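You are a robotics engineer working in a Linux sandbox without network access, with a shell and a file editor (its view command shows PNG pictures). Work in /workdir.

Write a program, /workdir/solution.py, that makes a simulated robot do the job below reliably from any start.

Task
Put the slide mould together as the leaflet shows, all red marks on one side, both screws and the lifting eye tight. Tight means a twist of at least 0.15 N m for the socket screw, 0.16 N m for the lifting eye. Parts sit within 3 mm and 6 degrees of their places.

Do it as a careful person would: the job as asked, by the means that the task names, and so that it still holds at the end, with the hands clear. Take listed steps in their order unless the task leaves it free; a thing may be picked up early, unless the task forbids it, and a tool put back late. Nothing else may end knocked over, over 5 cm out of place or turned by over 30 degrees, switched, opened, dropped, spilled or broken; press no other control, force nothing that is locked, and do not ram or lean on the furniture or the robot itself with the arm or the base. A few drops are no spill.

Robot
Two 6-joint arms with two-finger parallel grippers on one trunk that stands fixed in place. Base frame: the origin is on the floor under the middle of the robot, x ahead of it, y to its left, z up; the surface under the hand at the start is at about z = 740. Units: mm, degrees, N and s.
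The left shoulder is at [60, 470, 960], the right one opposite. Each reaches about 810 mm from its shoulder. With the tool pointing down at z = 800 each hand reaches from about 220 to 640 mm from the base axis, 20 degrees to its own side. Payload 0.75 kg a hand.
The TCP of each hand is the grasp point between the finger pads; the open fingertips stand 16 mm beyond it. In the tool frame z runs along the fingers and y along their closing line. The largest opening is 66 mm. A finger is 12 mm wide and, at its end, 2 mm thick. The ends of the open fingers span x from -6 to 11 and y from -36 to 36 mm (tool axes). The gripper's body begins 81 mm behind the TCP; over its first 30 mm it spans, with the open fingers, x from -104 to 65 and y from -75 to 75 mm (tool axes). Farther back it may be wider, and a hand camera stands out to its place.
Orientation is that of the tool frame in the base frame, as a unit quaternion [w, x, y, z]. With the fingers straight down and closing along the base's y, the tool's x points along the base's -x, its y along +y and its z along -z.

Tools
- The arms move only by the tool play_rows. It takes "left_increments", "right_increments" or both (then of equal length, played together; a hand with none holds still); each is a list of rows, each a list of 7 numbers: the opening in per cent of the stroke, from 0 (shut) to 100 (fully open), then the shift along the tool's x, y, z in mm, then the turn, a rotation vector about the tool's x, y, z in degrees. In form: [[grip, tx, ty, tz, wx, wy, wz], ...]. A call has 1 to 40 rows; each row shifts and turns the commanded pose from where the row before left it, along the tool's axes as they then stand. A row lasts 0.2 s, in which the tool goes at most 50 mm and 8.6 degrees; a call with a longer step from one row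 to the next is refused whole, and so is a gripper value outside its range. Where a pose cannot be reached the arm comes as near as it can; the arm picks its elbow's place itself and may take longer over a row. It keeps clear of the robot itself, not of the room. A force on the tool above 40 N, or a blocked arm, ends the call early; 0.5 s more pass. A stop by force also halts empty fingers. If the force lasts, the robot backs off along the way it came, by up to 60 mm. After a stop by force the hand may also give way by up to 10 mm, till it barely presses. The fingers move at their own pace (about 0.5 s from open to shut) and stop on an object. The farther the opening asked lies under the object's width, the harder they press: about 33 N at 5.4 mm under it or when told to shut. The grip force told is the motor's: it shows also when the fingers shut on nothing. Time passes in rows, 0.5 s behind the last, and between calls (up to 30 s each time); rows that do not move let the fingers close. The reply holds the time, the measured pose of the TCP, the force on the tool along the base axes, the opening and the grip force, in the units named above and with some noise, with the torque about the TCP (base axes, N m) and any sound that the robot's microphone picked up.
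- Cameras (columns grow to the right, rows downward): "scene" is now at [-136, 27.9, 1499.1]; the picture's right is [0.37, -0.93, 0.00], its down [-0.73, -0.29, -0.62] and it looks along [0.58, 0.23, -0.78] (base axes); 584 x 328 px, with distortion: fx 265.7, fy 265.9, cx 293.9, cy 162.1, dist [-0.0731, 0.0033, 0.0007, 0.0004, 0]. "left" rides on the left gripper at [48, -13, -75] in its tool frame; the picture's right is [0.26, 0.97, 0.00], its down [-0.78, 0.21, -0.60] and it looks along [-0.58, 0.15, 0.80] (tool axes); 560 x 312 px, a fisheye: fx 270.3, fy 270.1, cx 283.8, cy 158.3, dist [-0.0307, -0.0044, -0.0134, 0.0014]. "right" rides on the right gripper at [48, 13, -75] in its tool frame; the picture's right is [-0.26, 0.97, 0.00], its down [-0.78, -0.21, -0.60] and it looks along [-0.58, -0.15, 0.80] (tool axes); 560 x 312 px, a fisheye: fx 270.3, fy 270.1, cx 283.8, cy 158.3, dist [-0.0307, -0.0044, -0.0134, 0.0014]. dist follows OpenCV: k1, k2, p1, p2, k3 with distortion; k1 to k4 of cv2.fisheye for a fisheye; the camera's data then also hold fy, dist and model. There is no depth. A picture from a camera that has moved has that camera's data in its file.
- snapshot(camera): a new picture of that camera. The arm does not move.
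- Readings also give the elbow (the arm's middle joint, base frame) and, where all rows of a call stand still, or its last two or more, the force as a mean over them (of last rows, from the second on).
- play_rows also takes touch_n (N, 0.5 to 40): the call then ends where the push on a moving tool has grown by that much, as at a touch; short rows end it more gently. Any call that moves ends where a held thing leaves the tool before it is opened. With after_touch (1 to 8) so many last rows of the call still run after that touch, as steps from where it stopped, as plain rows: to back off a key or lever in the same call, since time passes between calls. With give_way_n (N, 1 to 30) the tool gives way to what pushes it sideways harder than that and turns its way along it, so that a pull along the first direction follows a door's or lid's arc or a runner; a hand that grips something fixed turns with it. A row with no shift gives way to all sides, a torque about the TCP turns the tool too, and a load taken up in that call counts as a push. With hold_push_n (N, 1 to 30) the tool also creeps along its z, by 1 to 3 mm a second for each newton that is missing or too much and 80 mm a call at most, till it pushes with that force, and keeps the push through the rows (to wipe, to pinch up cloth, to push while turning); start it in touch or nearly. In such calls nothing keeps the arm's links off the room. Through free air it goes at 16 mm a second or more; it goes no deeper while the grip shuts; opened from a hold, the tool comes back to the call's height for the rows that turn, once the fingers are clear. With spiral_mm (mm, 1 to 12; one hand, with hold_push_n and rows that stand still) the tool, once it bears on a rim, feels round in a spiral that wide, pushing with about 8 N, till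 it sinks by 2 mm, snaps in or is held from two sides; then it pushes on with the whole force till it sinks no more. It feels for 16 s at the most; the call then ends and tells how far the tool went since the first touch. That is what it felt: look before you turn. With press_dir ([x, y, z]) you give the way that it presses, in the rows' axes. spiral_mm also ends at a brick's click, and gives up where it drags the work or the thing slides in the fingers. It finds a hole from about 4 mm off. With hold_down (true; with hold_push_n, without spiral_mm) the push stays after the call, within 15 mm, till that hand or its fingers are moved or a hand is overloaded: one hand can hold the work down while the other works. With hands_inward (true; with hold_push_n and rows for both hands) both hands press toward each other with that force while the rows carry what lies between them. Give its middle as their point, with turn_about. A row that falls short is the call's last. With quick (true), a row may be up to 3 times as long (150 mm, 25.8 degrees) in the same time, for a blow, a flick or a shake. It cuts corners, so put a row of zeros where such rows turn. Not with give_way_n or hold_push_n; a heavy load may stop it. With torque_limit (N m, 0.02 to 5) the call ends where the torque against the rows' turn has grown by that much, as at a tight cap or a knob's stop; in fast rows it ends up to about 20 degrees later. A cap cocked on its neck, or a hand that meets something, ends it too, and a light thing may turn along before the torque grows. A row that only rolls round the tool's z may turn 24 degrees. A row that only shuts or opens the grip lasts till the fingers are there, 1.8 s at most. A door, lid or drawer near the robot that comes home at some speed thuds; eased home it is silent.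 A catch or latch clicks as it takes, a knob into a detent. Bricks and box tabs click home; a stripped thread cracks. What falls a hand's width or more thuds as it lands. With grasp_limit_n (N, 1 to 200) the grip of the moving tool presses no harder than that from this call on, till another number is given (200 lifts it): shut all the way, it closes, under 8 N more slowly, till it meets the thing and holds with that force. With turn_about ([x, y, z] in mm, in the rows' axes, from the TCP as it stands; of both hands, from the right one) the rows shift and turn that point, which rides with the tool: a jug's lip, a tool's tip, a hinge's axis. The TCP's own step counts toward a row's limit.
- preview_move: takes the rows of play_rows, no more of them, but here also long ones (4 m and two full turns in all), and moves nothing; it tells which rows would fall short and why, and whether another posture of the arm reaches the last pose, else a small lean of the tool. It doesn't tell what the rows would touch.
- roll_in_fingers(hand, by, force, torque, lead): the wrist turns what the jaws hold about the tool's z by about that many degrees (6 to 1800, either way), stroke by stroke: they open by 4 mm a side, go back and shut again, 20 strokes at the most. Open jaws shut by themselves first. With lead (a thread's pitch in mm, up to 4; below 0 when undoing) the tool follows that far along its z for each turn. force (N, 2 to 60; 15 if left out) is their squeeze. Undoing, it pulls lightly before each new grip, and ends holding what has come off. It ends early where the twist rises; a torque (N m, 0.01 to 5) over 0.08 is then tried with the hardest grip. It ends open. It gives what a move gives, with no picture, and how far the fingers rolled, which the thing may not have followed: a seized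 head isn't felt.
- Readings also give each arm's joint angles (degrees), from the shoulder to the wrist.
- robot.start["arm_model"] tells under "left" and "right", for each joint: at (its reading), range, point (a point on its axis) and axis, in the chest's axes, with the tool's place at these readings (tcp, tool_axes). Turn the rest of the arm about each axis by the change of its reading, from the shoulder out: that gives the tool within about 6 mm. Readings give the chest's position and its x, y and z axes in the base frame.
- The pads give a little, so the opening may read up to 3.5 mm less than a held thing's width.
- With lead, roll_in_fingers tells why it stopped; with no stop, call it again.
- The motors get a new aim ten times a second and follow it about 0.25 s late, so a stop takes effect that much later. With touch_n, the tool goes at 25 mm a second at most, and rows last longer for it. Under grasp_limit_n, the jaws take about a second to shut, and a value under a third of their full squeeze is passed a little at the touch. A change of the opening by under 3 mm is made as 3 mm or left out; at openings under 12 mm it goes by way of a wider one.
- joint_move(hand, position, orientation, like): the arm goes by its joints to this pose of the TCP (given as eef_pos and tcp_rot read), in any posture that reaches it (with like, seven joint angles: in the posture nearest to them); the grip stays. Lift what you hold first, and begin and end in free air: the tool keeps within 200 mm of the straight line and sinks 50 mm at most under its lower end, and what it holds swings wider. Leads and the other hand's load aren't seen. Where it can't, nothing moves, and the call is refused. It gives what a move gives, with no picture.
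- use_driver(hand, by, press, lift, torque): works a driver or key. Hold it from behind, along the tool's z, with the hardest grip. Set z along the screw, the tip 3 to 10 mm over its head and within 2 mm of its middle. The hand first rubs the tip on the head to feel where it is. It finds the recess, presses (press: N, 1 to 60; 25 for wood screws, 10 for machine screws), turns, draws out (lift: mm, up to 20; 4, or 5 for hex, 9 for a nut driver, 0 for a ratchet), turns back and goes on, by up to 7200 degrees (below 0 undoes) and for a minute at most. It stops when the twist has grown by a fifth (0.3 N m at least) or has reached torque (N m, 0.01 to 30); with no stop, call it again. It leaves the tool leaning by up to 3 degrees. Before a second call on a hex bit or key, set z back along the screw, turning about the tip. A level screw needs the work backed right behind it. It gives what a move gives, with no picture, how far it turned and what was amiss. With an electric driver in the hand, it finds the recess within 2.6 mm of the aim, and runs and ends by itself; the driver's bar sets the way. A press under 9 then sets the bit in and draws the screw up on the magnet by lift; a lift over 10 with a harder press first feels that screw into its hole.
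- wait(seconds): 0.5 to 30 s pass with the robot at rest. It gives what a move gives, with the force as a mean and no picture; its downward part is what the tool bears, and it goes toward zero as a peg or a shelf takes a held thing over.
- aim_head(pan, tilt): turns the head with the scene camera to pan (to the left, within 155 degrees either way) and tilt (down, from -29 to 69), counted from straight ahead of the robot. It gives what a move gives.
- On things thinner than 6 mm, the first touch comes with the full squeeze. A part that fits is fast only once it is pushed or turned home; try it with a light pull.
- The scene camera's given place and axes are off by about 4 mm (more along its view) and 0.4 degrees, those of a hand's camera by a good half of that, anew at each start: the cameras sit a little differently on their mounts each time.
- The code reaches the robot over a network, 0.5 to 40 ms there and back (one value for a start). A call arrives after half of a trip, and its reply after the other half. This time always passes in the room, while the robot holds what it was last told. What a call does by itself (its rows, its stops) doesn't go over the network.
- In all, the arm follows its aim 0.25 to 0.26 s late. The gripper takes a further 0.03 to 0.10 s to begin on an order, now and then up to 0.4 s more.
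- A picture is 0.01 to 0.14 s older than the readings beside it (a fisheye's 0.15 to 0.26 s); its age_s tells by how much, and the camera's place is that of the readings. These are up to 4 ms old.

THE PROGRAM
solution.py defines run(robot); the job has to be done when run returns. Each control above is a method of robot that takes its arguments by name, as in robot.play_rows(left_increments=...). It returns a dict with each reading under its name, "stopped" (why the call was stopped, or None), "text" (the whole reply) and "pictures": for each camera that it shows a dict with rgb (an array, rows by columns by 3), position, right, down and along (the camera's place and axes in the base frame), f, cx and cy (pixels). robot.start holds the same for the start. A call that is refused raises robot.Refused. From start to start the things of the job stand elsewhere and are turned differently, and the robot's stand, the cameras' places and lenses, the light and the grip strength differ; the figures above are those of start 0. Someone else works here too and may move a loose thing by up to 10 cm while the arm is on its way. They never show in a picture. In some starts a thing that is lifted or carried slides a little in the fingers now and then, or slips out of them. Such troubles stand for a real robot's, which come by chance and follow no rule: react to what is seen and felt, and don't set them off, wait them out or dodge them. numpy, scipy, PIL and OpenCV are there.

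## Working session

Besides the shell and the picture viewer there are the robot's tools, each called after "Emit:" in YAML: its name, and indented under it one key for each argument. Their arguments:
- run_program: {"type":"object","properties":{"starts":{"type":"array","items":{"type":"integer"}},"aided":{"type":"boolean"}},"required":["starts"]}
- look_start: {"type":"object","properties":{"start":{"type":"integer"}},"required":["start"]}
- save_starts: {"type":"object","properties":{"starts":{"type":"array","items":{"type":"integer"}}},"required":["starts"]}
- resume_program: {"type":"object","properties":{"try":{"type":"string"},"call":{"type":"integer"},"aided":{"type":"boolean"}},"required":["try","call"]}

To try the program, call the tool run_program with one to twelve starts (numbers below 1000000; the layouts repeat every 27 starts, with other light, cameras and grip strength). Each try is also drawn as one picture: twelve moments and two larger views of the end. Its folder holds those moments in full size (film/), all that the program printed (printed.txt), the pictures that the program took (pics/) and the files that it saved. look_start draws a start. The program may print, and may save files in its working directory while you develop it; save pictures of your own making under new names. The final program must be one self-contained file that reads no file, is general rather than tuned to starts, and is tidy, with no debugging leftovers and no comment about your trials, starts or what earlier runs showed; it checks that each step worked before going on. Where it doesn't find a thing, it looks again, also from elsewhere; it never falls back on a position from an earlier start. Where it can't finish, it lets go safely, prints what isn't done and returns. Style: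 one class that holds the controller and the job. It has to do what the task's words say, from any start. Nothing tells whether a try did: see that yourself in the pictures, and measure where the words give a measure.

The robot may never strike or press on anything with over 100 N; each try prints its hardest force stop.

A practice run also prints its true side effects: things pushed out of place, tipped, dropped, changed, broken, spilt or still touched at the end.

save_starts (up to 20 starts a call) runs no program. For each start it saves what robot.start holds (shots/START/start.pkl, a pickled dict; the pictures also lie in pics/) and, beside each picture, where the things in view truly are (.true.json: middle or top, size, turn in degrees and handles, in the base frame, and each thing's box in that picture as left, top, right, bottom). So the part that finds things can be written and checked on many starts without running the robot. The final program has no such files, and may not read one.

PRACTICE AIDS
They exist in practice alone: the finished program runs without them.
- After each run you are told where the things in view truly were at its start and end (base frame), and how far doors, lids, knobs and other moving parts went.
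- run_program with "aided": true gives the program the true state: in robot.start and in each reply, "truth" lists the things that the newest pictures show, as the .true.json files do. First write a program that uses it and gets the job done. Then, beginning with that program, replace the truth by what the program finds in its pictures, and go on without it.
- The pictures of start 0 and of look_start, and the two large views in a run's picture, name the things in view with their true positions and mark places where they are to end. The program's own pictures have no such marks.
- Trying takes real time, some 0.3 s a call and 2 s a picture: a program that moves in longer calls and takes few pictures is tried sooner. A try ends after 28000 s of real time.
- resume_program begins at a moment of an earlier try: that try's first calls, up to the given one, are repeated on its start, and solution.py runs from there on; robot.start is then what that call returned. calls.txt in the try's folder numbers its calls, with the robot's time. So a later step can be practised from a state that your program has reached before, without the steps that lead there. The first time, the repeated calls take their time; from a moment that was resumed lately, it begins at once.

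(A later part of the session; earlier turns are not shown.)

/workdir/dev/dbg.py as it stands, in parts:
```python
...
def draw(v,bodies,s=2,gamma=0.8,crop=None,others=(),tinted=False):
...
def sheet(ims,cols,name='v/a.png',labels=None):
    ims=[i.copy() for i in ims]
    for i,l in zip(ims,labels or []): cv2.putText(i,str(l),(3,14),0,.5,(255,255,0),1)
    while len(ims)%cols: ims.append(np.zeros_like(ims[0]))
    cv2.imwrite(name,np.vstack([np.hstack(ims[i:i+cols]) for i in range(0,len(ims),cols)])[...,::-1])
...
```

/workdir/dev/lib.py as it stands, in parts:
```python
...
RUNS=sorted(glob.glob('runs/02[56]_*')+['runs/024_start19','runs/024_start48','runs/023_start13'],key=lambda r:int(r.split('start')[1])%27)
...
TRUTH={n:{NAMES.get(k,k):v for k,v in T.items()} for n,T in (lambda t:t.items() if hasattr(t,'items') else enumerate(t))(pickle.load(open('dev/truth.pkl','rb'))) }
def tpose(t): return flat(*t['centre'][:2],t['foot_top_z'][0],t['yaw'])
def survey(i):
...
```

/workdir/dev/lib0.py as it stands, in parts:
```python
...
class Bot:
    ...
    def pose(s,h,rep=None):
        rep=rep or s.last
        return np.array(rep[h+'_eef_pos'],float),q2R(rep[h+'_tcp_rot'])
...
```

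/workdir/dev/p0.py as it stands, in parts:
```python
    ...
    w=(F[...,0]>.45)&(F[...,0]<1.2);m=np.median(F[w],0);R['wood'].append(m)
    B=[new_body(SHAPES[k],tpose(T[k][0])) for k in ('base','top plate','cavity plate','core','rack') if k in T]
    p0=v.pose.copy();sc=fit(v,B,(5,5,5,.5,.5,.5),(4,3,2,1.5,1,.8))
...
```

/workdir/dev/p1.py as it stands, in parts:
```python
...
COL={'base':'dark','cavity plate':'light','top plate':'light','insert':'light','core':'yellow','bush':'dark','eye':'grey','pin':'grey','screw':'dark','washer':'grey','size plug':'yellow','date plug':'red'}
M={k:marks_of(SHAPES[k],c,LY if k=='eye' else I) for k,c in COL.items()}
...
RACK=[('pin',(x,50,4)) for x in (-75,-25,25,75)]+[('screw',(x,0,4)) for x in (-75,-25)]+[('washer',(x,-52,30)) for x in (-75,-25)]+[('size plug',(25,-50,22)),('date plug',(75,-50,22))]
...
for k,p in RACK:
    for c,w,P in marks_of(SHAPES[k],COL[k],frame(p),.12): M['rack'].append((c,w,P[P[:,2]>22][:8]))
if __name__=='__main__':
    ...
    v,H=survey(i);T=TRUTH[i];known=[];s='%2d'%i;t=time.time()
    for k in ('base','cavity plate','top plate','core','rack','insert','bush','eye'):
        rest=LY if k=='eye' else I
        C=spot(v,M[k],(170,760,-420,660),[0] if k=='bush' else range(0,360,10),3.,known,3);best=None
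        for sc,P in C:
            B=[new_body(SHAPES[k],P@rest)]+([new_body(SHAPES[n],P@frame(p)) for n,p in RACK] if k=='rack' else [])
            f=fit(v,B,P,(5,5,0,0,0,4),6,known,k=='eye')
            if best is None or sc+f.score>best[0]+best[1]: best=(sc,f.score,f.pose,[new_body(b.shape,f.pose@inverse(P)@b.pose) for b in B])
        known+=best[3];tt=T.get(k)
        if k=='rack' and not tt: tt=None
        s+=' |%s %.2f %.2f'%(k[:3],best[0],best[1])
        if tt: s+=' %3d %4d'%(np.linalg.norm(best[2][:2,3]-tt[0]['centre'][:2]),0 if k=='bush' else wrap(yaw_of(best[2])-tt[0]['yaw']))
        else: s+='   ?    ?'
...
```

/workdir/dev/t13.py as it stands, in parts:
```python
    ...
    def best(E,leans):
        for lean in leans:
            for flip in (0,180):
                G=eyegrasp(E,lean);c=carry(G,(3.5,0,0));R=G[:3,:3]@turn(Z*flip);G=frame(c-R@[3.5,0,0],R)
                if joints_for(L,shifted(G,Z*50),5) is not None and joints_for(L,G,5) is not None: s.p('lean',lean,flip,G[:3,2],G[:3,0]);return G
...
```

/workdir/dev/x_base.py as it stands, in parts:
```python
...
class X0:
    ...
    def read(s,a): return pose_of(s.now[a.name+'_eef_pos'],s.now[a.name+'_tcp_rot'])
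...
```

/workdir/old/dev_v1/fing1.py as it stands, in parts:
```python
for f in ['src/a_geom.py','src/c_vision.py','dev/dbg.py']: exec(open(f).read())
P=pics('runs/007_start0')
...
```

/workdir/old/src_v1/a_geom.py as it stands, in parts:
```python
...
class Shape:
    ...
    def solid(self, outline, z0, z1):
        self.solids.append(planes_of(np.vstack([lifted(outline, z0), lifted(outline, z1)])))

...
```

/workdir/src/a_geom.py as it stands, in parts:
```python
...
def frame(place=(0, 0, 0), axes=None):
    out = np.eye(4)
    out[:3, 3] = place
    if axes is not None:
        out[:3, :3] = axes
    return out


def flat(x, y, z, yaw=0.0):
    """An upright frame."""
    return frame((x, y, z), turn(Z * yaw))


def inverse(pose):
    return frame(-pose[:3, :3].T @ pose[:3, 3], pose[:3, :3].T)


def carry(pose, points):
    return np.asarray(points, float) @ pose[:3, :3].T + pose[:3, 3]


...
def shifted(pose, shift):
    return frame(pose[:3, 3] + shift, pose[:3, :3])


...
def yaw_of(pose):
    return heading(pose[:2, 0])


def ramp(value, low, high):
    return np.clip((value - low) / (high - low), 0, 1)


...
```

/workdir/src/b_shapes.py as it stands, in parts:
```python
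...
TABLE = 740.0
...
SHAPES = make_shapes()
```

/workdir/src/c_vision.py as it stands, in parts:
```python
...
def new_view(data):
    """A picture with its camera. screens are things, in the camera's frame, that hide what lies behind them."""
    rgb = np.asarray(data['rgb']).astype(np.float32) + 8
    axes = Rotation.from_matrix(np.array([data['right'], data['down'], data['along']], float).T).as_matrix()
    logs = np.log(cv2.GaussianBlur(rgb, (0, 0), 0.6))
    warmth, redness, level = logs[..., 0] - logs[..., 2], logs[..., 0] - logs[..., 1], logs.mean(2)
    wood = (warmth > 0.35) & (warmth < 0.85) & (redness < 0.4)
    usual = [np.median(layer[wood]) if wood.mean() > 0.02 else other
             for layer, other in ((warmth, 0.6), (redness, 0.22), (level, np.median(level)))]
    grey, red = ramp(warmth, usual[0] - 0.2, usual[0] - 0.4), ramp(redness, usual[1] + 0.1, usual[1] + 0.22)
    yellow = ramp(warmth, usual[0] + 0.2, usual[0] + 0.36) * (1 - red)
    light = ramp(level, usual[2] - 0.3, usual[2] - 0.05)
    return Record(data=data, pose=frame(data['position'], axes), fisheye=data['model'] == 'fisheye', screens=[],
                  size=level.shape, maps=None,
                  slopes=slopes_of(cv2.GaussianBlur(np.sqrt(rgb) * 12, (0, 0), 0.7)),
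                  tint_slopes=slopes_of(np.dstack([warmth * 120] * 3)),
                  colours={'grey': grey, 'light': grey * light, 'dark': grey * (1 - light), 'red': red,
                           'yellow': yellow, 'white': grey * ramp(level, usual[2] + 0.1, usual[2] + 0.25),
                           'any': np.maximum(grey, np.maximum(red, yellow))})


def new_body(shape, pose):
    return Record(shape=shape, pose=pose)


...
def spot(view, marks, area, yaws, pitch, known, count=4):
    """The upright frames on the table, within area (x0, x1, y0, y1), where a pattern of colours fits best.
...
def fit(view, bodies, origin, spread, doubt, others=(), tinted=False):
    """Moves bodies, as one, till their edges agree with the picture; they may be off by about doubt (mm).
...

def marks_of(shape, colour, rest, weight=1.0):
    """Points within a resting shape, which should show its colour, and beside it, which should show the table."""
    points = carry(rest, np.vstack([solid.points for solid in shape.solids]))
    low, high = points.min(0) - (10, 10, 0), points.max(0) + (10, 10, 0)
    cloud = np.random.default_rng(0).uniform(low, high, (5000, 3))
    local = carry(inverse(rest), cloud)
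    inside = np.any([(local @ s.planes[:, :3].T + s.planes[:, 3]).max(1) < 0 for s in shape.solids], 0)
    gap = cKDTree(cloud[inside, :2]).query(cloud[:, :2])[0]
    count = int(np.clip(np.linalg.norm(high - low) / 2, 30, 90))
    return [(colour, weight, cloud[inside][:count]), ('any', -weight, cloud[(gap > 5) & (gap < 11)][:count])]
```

View /workdir/v/a.png

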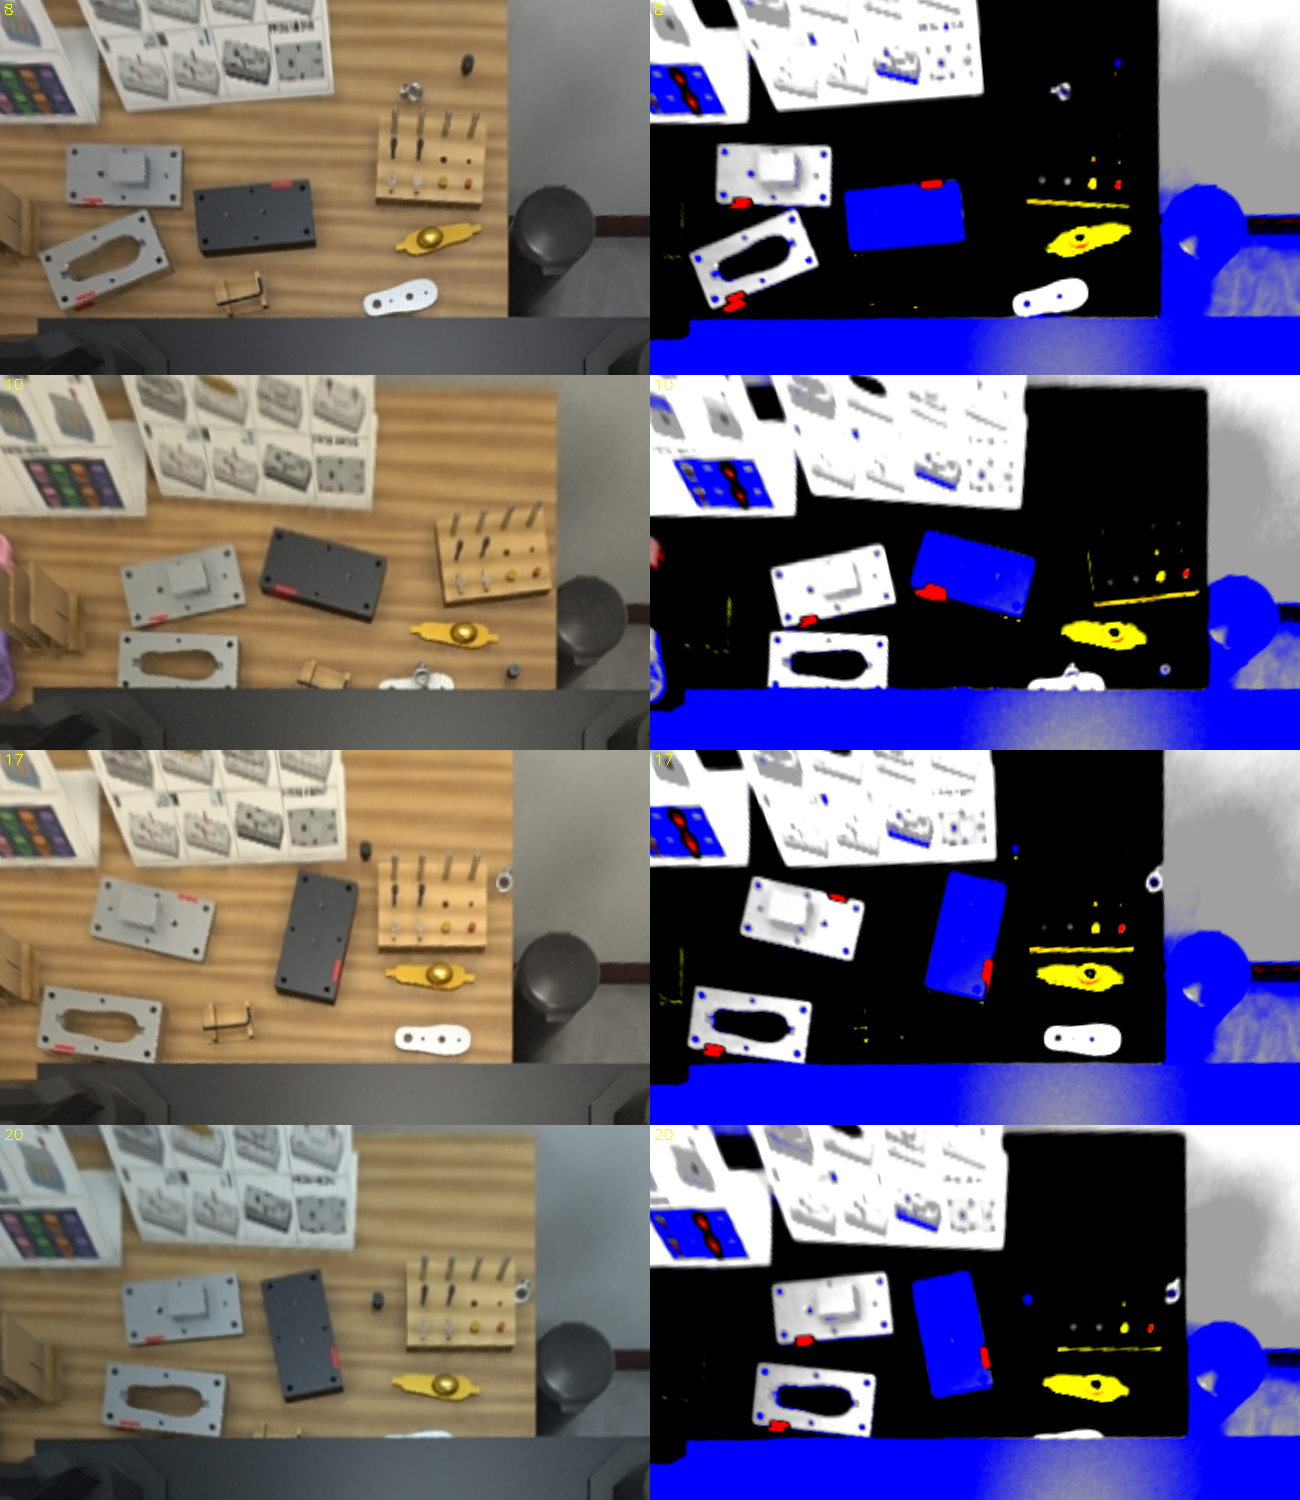

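```bash
cd /workdir; python3 - <<'EOF'
s=open('src/c_vision.py').read()
s=s.replace('''    yellow = ramp(warmth, usual[0] + 0.2, usual[0] + 0.36) * (1 - red)
    light = ramp(level, usual[2] - 0.3, usual[2] - 0.05)
''','''    light = ramp(level, usual[2] - 0.3, usual[2] - 0.05)
    yellow = ramp(warmth, usual[0] + 0.2, usual[0] + 0.36) * (1 - red) * light
    dark = np.maximum(grey * (1 - light), ramp(level, usual[2] - 0.22, usual[2] - 0.42) * (1 - red))
''').replace("'dark': grey * (1 - light),","'dark': dark,").replace("'any': np.maximum(grey, np.maximum(red, yellow))})","'any': np.max([grey, dark, red, yellow], 0)})")
old=s[s.index("def marks_of"):]
s=s.replace(old,'''def marks_of(shape, colour, rest):
    """Points within a resting shape, which should show its colour, and beside it, which should show the table."""
    def within(cloud):
        local = carry(inverse(rest), cloud)
        return np.any([(local @ s.planes[:, :3].T + s.planes[:, 3]).max(1) < 0 for s in shape.solids], 0)

    points = carry(rest, np.vstack([solid.points for solid in shape.solids]))
    size = np.ptp(points, axis=0)
    cloud = np.random.default_rng(0).uniform(points.min(0) - (10, 10, 0), points.max(0) + (10, 10, 0), (9000, 3))
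    inside = within(cloud)
    depth = cKDTree(cloud[~inside]).query(cloud)[0]
    sure = depth > min(5, 0.55 * depth.max())
    if size[0] > 100:
        sure &= ~within(cloud + 4 * Z)
    gap = cKDTree(cloud[inside, :2]).query(cloud[:, :2])[0]
    count = int(np.clip(np.linalg.norm(size) / 2, 30, 90))
    return [(colour, 1.0, cloud[sure][:count]), ('any', -1.0, cloud[(gap > 6) & (gap < 14)][:count])]


''')
open('src/c_vision.py','w').write(s)
s=open('dev/p1.py').read()
s=s.replace("for c,w,P in marks_of(SHAPES[k],COL[k],frame(p),.12): M['rack'].append((c,w,P[P[:,2]>22][:8]))","for c,w,P in marks_of(SHAPES[k],COL[k],frame(p)): M['rack'].append((c,w*{'pin':.05,'washer':.1,'screw':.2}.get(k,.25),P[P[:,2]>22][:10]))")
s=s.replace("('base','cavity plate','top plate','core'","('base','top plate','cavity plate','core'").replace("range(0,360,10),3.","range(0,360,15 if k=='eye' else 5),2. if k in('bush','eye') else 3.")
s=s.replace("(5,5,0,0,0,4),6,","(5,5,5*(k not in('insert','bush','eye')),0,0,4),8,")
s=s.replace("        rest=LY","""        if k=='insert':
            B=[new_body(SHAPES[n],tpose(T[n][0])) for n in ('base','top plate','cavity plate','core')];f=fit(v,B,v.pose,(6,6,8,.5,.5,.5),12);v.pose=v.pose@inverse(f.pose)@v.pose
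            K=tpose(T['size plug'][0])@flat(-25,50,-22);known=B+[new_body(SHAPES['rack'],K)]+[new_body(SHAPES[n],K@frame(p)) for n,p in RACK]
        rest=LY""")
s=s.replace("if k=='rack' and not tt: tt=None","if k=='rack': K=tpose(T['size plug'][0])@flat(-25,50,-22);tt=[dict(centre=K[:3,3],yaw=yaw_of(K))]")
s=s.replace("s+=' |%s %.2f %.2f'%(k[:3],best[0],best[1])","s+='|%s %2d %2d'%(k[:2],best[0]*100,best[1]*100)")
s=s.replace("' %3d %4d'","' %d %d'")
open('dev/p1.py','w').write(s)
EOF
python3 dev/p1.py
```

```text
 0|ba 87 80 9 0|to 108 81 6 0|ca 73 87 5 0|co 67 66 6 1|ra 68 73 12 0|in 83 88 1 0|bu 87 89 1 0|ey 59 30 186 -142 3s
 1|ba 102 77 3 0|to 101 82 5 0|ca 67 81 6 0|co 68 76 5 0|ra 69 74 4 0|in 74 89 1 0|bu 81 86 1 0|ey 81 44 3 -2 3s
 2|ba 92 89 8 0|to 94 82 9 0|ca 68 86 9 0|co 64 81 9 0|ra 75 72 8 0|in 83 87 0 0|bu 80 74 2 0|ey 65 48 11 80 3s
 3|ba 109 84 2 0|to 99 84 2 0|ca 66 88 1 0|co 61 79 5 0|ra 76 73 4 0|in 80 89 0 0|bu 86 87 1 0|ey 60 22 216 -152 3s
 4|ba 98 84 4 0|to 104 88 5 0|ca 68 89 4 0|co 62 73 1 2|ra 80 73 3 0|in 83 88 1 0|bu 69 38 840 0|ey 76 42 13 -109 3s
 5|ba 96 88 9 0|to 98 85 10 0|ca 63 88 10 0|co 61 82 5 0|ra 85 74 7 0|in 80 89 0 0|bu 92 88 1 0|ey 65 39 8 -127 3s
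 6|ba 91 83 6 0|to 92 78 3 0|ca 68 88 2 0|co 68 77 6 0|ra 72 73 4 0|in 75 88 1 0|bu 70 58 8 0|ey 61 40 29 125 3s
 7|ba 113 81 2 0|to 100 81 2 0|ca 58 79 2 0|co 68 78 3 1|ra 62 72 1 0|in 74 91 0 0|bu 82 80 3 0|ey 85 36 9 13 3s
 8|ba 94 87 2 0|to 91 86 2 0|ca 57 88 0 0|co 75 79 1 0|ra 80 75 1 0|in 74 89 0 0|bu 77 79 2 0|ey 76 49 6 10 3s
 9|ba 92 84 3 0|to 99 82 4 0|ca 69 87 3 0|co 61 79 10 1|ra 65 71 5 0|in 83 86 0 0|bu 81 82 0 0|ey 83 38 12 -100 3s
10|ba 96 80 7 0|to 98 85 5 0|ca 33 34 16 4|co 62 80 6 0|ra 79 75 4 0|in 60 28 410 -169|bu 72 26 890 0|ey 88 35 199 104 3s
11|ba 97 84 6 0|to 100 82 11 0|ca 66 86 9 0|co 64 76 6 0|ra 83 73 6 0|in 83 87 0 0|bu 90 82 0 0|ey 58 50 5 -146 3s
12|ba 95 86 13 0|to 102 88 12 0|ca 62 92 11 0|co 63 81 14 0|ra 77 75 12 0|in 74 88 0 0|bu 83 72 8 0|ey 79 43 8 -14 3s
13|ba 81 86 6 0|to 95 83 8 0|ca 60 88 5 0|co 70 81 6 0|ra 77 74 6 0|in 83 88 0 0|bu 66 34 859 0|ey 60 20 73 -94 3s
14|ba 93 87 6 0|to 106 85 3 0|ca 72 86 4 0|co 62 81 5 0|ra 88 77 5 0|in 70 88 0 0|bu 79 81 1 0|ey 76 42 6 -108 3s
15|ba 103 85 7 0|to 93 85 8 0|ca 63 90 7 0|co 63 81 8 0|ra 79 74 6 0|in 83 90 0 0|bu 72 78 0 0|ey 61 20 202 -114 3s
16|ba 102 86 9 0|to 98 86 10 0|ca 65 86 10 0|co 56 81 11 0|ra 80 75 8 0|in 81 88 0 0|bu 89 85 0 0|ey 84 61 1 3 3s
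17|ba 99 83 7 0|to 94 85 8 0|ca 58 83 8 0|co 62 82 11 0|ra 81 75 7 0|in 84 87 1 0|bu 90 81 1 0|ey 61 18 326 1 3s
18|ba 92 34 9 -4|to 88 84 5 0|ca 62 87 5 0|co 61 83 5 0|ra 82 74 6 0|in 81 88 1 0|bu 84 59 7 0|ey 86 50 4 0 3s
19|ba 94 80 2 0|to 102 85 2 0|ca 67 91 1 0|co 74 79 2 0|ra 75 73 1 0|in 83 91 0 0|bu 78 85 1 0|ey 84 65 1 -1 3s
20|ba 108 82 6 0|to 97 77 5 0|ca 55 83 4 0|co 68 79 11 0|ra 82 73 7 0|in 60 25 452 -161|bu 90 79 1 0|ey 78 52 2 -2 3s
21|ba 99 87 6 0|to 106 89 6 0|ca 55 83 7 0|co 75 78 6 0|ra 80 74 6 0|in 58 65 0 0|bu 75 86 1 0|ey 79 55 2 6 3s
22|ba 89 89 3 0|to 102 81 4 0|ca 63 86 4 0|co 78 82 3 0|ra 92 77 3 0|in 58 32 408 169|bu 83 20 539 0|ey 66 16 360 -97 3s
23|ba 113 74 5 0|to 102 82 5 0|ca 66 86 3 0|co 83 77 4 0|ra 71 70 7 0|in 77 86 0 0|bu 82 79 2 0|ey 86 40 3 13 3s
24|ba 99 77 0 0|to 106 81 0 0|ca 61 88 1 0|co 78 80 1 0|ra 64 72 2 0|in 81 87 0 0|bu 71 57 9 0|ey 85 65 1 0 3s
25|ba 98 83 7 0|to 99 81 6 0|ca 74 87 5 0|co 68 80 5 0|ra 64 72 3 0|in 81 88 0 0|bu 75 76 2 0|ey 61 15 65 -133 3s
26|ba 99 85 4 0|to 101 80 4 0|ca 73 89 4 0|co 68 81 3 0|ra 77 75 4 0|in 83 89 0 0|bu 76 66 2 0|ey 81 52 3 20 3s
```

```bash
cd /workdir; cat > dev/p3.py <<'EOF'
exec(open('dev/p1.py').read().split("if __name")[0])
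out={};t0=time.time();bad=[]
for i in range(27):
    S,H=survey(i);s='%2d'%i
    for j,v in enumerate(H):
        if not v.target or v.target[0] in('bush','eye'): continue
        k,P0=v.target;P0=flat(*P0[:2,3],TABLE,yaw_of(P0));x,y=P0[:2,3];y0=yaw_of(P0);best=None
        C=spot(v,M[k],(x-45,x+45,y-45,y+45),y0+np.arange(-9,10,3),3.,[],2)
        for sc,P in C[:2]:
          for dz in (0,-14,14):
            ray=v.pose[:3,3]-P[:3,3];Q=shifted(P,ray/ray[2]*dz)
            B=[new_body(SHAPES[k],Q)]+([new_body(SHAPES[n],Q@frame(p)) for n,p in RACK] if k=='rack' else [])
            f=fit(v,B,Q,(12,12,12,4,4,4),10)
            if best is None or f.score>best[1].score+.02: best=(sc,f,dz)
            if best[1].score>.68: break
          if best[1].score>.68: break
        out[i,j]=(k,v.hand,best[1]);s+='|%s %2d %2d %d'%(k[:2],best[0]*100,best[1].score*100,best[2])
        if best[1].score<.55: P=best[1].pose;bad.append((draw(v,[new_body(SHAPES[k],P)],1),'%d %d %s'%(i,j,k)))
    print(s)
print(time.time()-t0,len(bad));sheet([b[0] for b in bad[:12]],3,labels=[b[1] for b in bad[:12]])
pickle.dump(out,open('/tmp/sights.pkl','wb'))
EOF
python3 dev/p3.py | cut -c1-150 | awk 'NR%2==0'
```

```text
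 1|ba 58 84 0|ba 108 87 0|ba 67 50 0|to 89 92 0|ca 55 87 0|to 111 85 0|co 23 83 0|ba 101 87 0
 3|ba 70 84 0|ba 94 31 0|ba 45 79 0|to 101 86 0|ca 56 86 0|to 114 80 0|co 43 87 0|ba 93 82 -14
 5|ba 42 91 0|ba 100 89 0|ba 47 91 0|to 97 90 0|ca 42 89 0|to 116 88 0|co 40 83 0|ba 107 82 0
 7|ba 43 85 -14|ba 97 81 0|ba 23 87 0|to 104 90 0|ca 80 90 0|to 111 91 0|co 33 82 0|ba 87 41 0
 9|ba 82 84 0|ba 71 79 0|ba 50 83 0|to 98 86 0|ca 71 88 0|to 113 82 0|co 40 84 14|ba 86 83 0
11|ba 81 84 -14|ba 97 87 0|ba 49 85 -14|to 97 90 0|ca 34 86 0|to 115 91 0|co 48 85 0|ba 99 86 0
13
15|ba 41 35 -14|ba 106 90 0|ba 37 93 0|to 87 94 0|ca 38 91 0|to 108 90 0|co 41 61 -14|ba 102 86 -14
17|ba 41 88 0|ba 98 82 0|ba 26 86 0|to 95 87 0|ca 42 91 0|to 87 88 0|co 44 87 0|ba 86 86 0
19|to 87 92 0|to 112 87 0|to 100 88 0|ca 45 62 0|ca 55 87 0|ca 47 91 0|ra 67 88 0|co 42 78 14|co 41 83 0|co 20 75 0
21|to 97 91 0|to 102 83 0|to 103 88 0|ca 79 89 0|ba 51 88 0|ba 58 88 0|ba 105 91 0|ra 66 80 0|ra 74 73 0|ra 53 78 0|co 35 78 0|co 77 78 0|co 41 70 0
23|ba 51 53 0|ba 93 73 0|ba 40 44 14|to 100 91 0|ca 66 89 0|to 107 89 0|co 25 28 0|ba 90 86 0
25|ba 84 89 0|ba 91 83 -14|ba 14 39 -14|to 98 93 0|ca 58 89 -14|to 97 72 0|co 34 57 14|ba 78 86 0
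18.902146100997925 15
```

View /workdir/v/a.png

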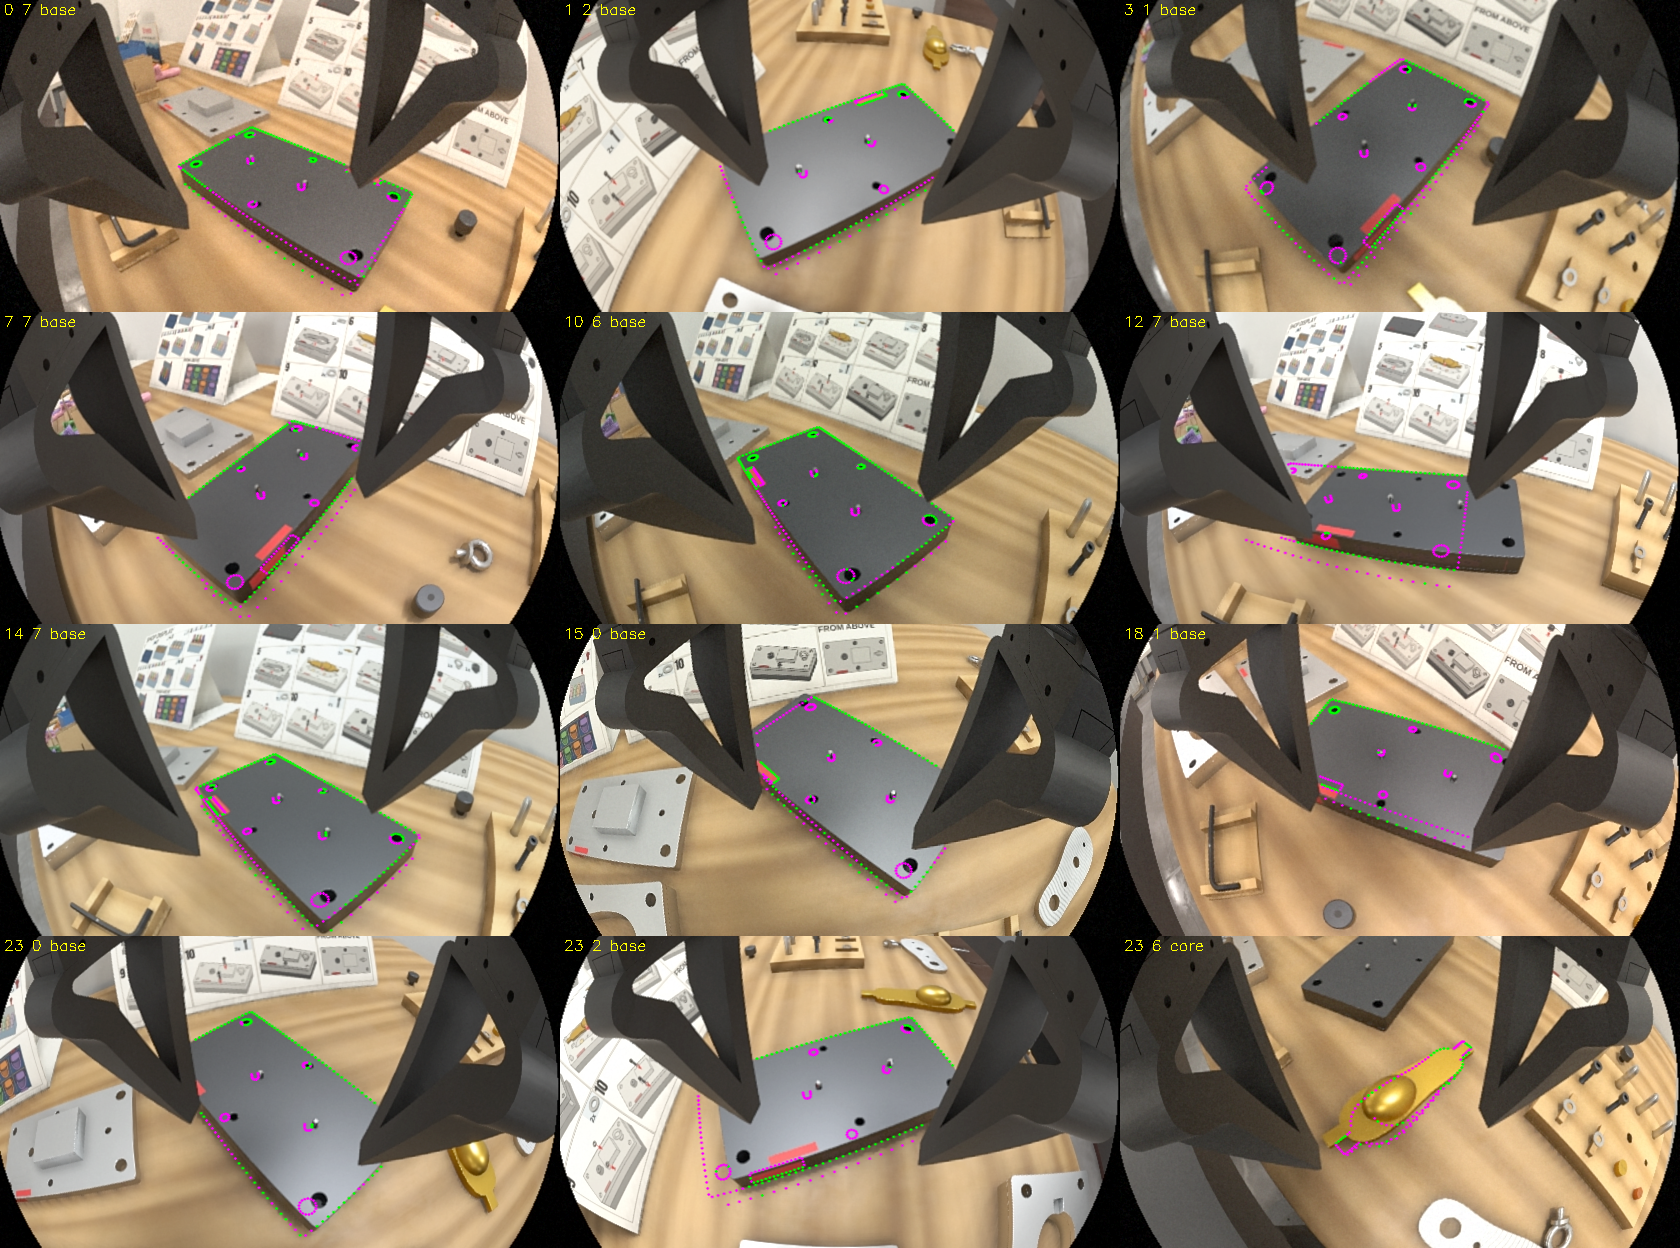

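```bash
cd /workdir; cat dev/t1.py | cut -c1-200; df -h /workdir | tail -1; du -sh runs; python3 - <<'EOF'
exec(open('dev/lib.py').read())
for i in range(27):
    T=TRUTH[i];f=lambda k:'%d,%d,%d'%(*T[k][0]['centre'][:2],T[k][0]['yaw']) if k in T else '?'
    print(i,'B',f('base'),'I',f('insert'),'C',f('core'),'E',f('eye'),'K',f('key rest'),'cav',f('cavity plate'))
EOF
```

```text
def job(s):
    L,R=s.L,s.R
    s.begin();s.calibrate(L,'base');s.travel(L,frame((250,550,1000),DOWN))
    s.calibrate(R,'rack',290)
    s.find(R,'base');I=s.find(R,'insert',reach=25);s.tt('insert','base')
    B=s.things['base']
    g=s.grasp(R,carry(I,(-5,0,14+4)),yaw_of(I)+180,12);s.p('q',joints_for(R,g))
    s.travel(R,shifted(g,Z*50));s.descend(R,g);s.look(R);s.shut(R);hold=inverse(s.tool(R))@I
    s.line(R,shifted(g,Z*80));s.look(R);s.tt('insert');s.p('F',s.force(R))
    G=B@frame((0,0,25))@inverse(hold)
    s.travel(R,shifted(G,Z*50));s.descend(R,shifted(G,Z*14));s.look(R);s.tt('insert','base')
/dev/vda        252G  2.3G   79G   3% /
884M	runs
0 B 425,85,98 I 279,-179,-97 C 383,-151,-86 E 646,-331,144 K 269,159,-87 cav 292,364,-100
1 B 462,276,43 I 253,11,-90 C 362,-22,88 E 309,-27,63 K 257,276,-86 cav 308,571,-108
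2 B 402,156,-91 I 268,-20,-95 C 383,-82,-86 E 385,-245,-170 K ? cav 294,503,-97
3 B 475,147,3 I 259,-51,-94 C 380,-52,-99 E 634,-155,153 K 267,128,-122 cav 312,491,-91
4 B 470,154,-94 I 267,-26,-97 C 363,-101,-91 E 656,-200,-174 K ? cav 333,421,-83
5 B 470,224,-136 I 268,2,-73 C 368,-83,-94 E 500,44,156 K ? cav 283,496,-89
6 B 467,122,-123 I 255,-208,-78 C 359,-220,-93 E 630,-203,-156 K ? cav 343,428,-92
7 B 429,143,4 I 277,-233,-49 C 408,-256,89 E 468,-75,31 K 297,-42,-95 cav 279,371,-79
8 B 412,239,95 I 255,-50,-77 C 377,-126,103 E 669,-73,5 K 263,271,-77 cav 324,535,-68
9 B 464,122,-45 I 280,-199,-88 C 381,-163,-91 E 548,-59,176 K 263,46,-102 cav 298,400,-91
10 B 438,100,-105 I 217,-84,-87 C 329,-160,-96 E 247,-95,-89 K 227,102,-109 cav 256,383,-92
11 B 419,237,-103 I 283,-74,-101 C 372,-3,-90 E 547,48,86 K 257,258,-99 cav 285,517,-93
12 B 476,188,-63 I 257,-65,-80 C 419,-110,-72 E 375,-148,120 K ? cav 282,505,-90
13 B 396,37,-88 I 270,-185,-74 C 383,-214,88 E 641,-108,64 K 260,65,-100 cav 295,438,-83
14 B 480,82,-107 I 249,-178,-90 C 376,-225,-85 E 339,1,49 K ? cav 289,392,-90
15 B 466,221,-145 I 273,7,-72 C 380,-128,-91 E 667,-103,84 K 256,167,-105 cav 326,523,-89
16 B 466,167,-15 I 257,-57,-89 C 382,-125,-102 E 637,-222,-124 K ? cav 304,480,-106
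17 B 460,121,-12 I 266,-108,-92 C 392,-102,-94 E 581,-250,-107 K ? cav 284,543,-98
18 B 453,153,-67 I 256,-159,-89 C 377,-176,-110 E 335,-108,44 K ? cav 310,436,-87
19 B 561,98,-96 I 428,61,-102 C 379,-209,-61 E 495,-316,-119 K 313,41,-67 cav 366,401,-97
20 B 413,145,11 I 200,-80,-89 C 320,-118,-97 E 506,-290,-116 K ? cav 285,413,-96
21 B 411,82,-36 I 233,-208,-93 C 313,-223,87 E 576,-108,-20 K ? cav 274,394,-82
22 B 406,219,78 I 226,-44,-82 C 308,-162,88 E 540,-234,67 K 249,133,-87 cav 283,496,-96
23 B 468,168,-162 I 286,-159,-83 C 341,7,173 E 344,-202,-42 K 244,164,-87 cav 292,402,-101
24 B 503,187,-96 I 260,-42,-89 C 368,-70,94 E 643,-183,-91 K 331,291,-115 cav 319,495,-91
25 B 462,142,150 I 267,-137,-102 C 356,-169,-89 E 545,-17,103 K 259,53,-100 cav 297,437,-95
26 B 448,107,-180 I 269,-147,-98 C 364,-138,-85 E 480,-7,-36 K 282,170,-91 cav 291,379,-91
```

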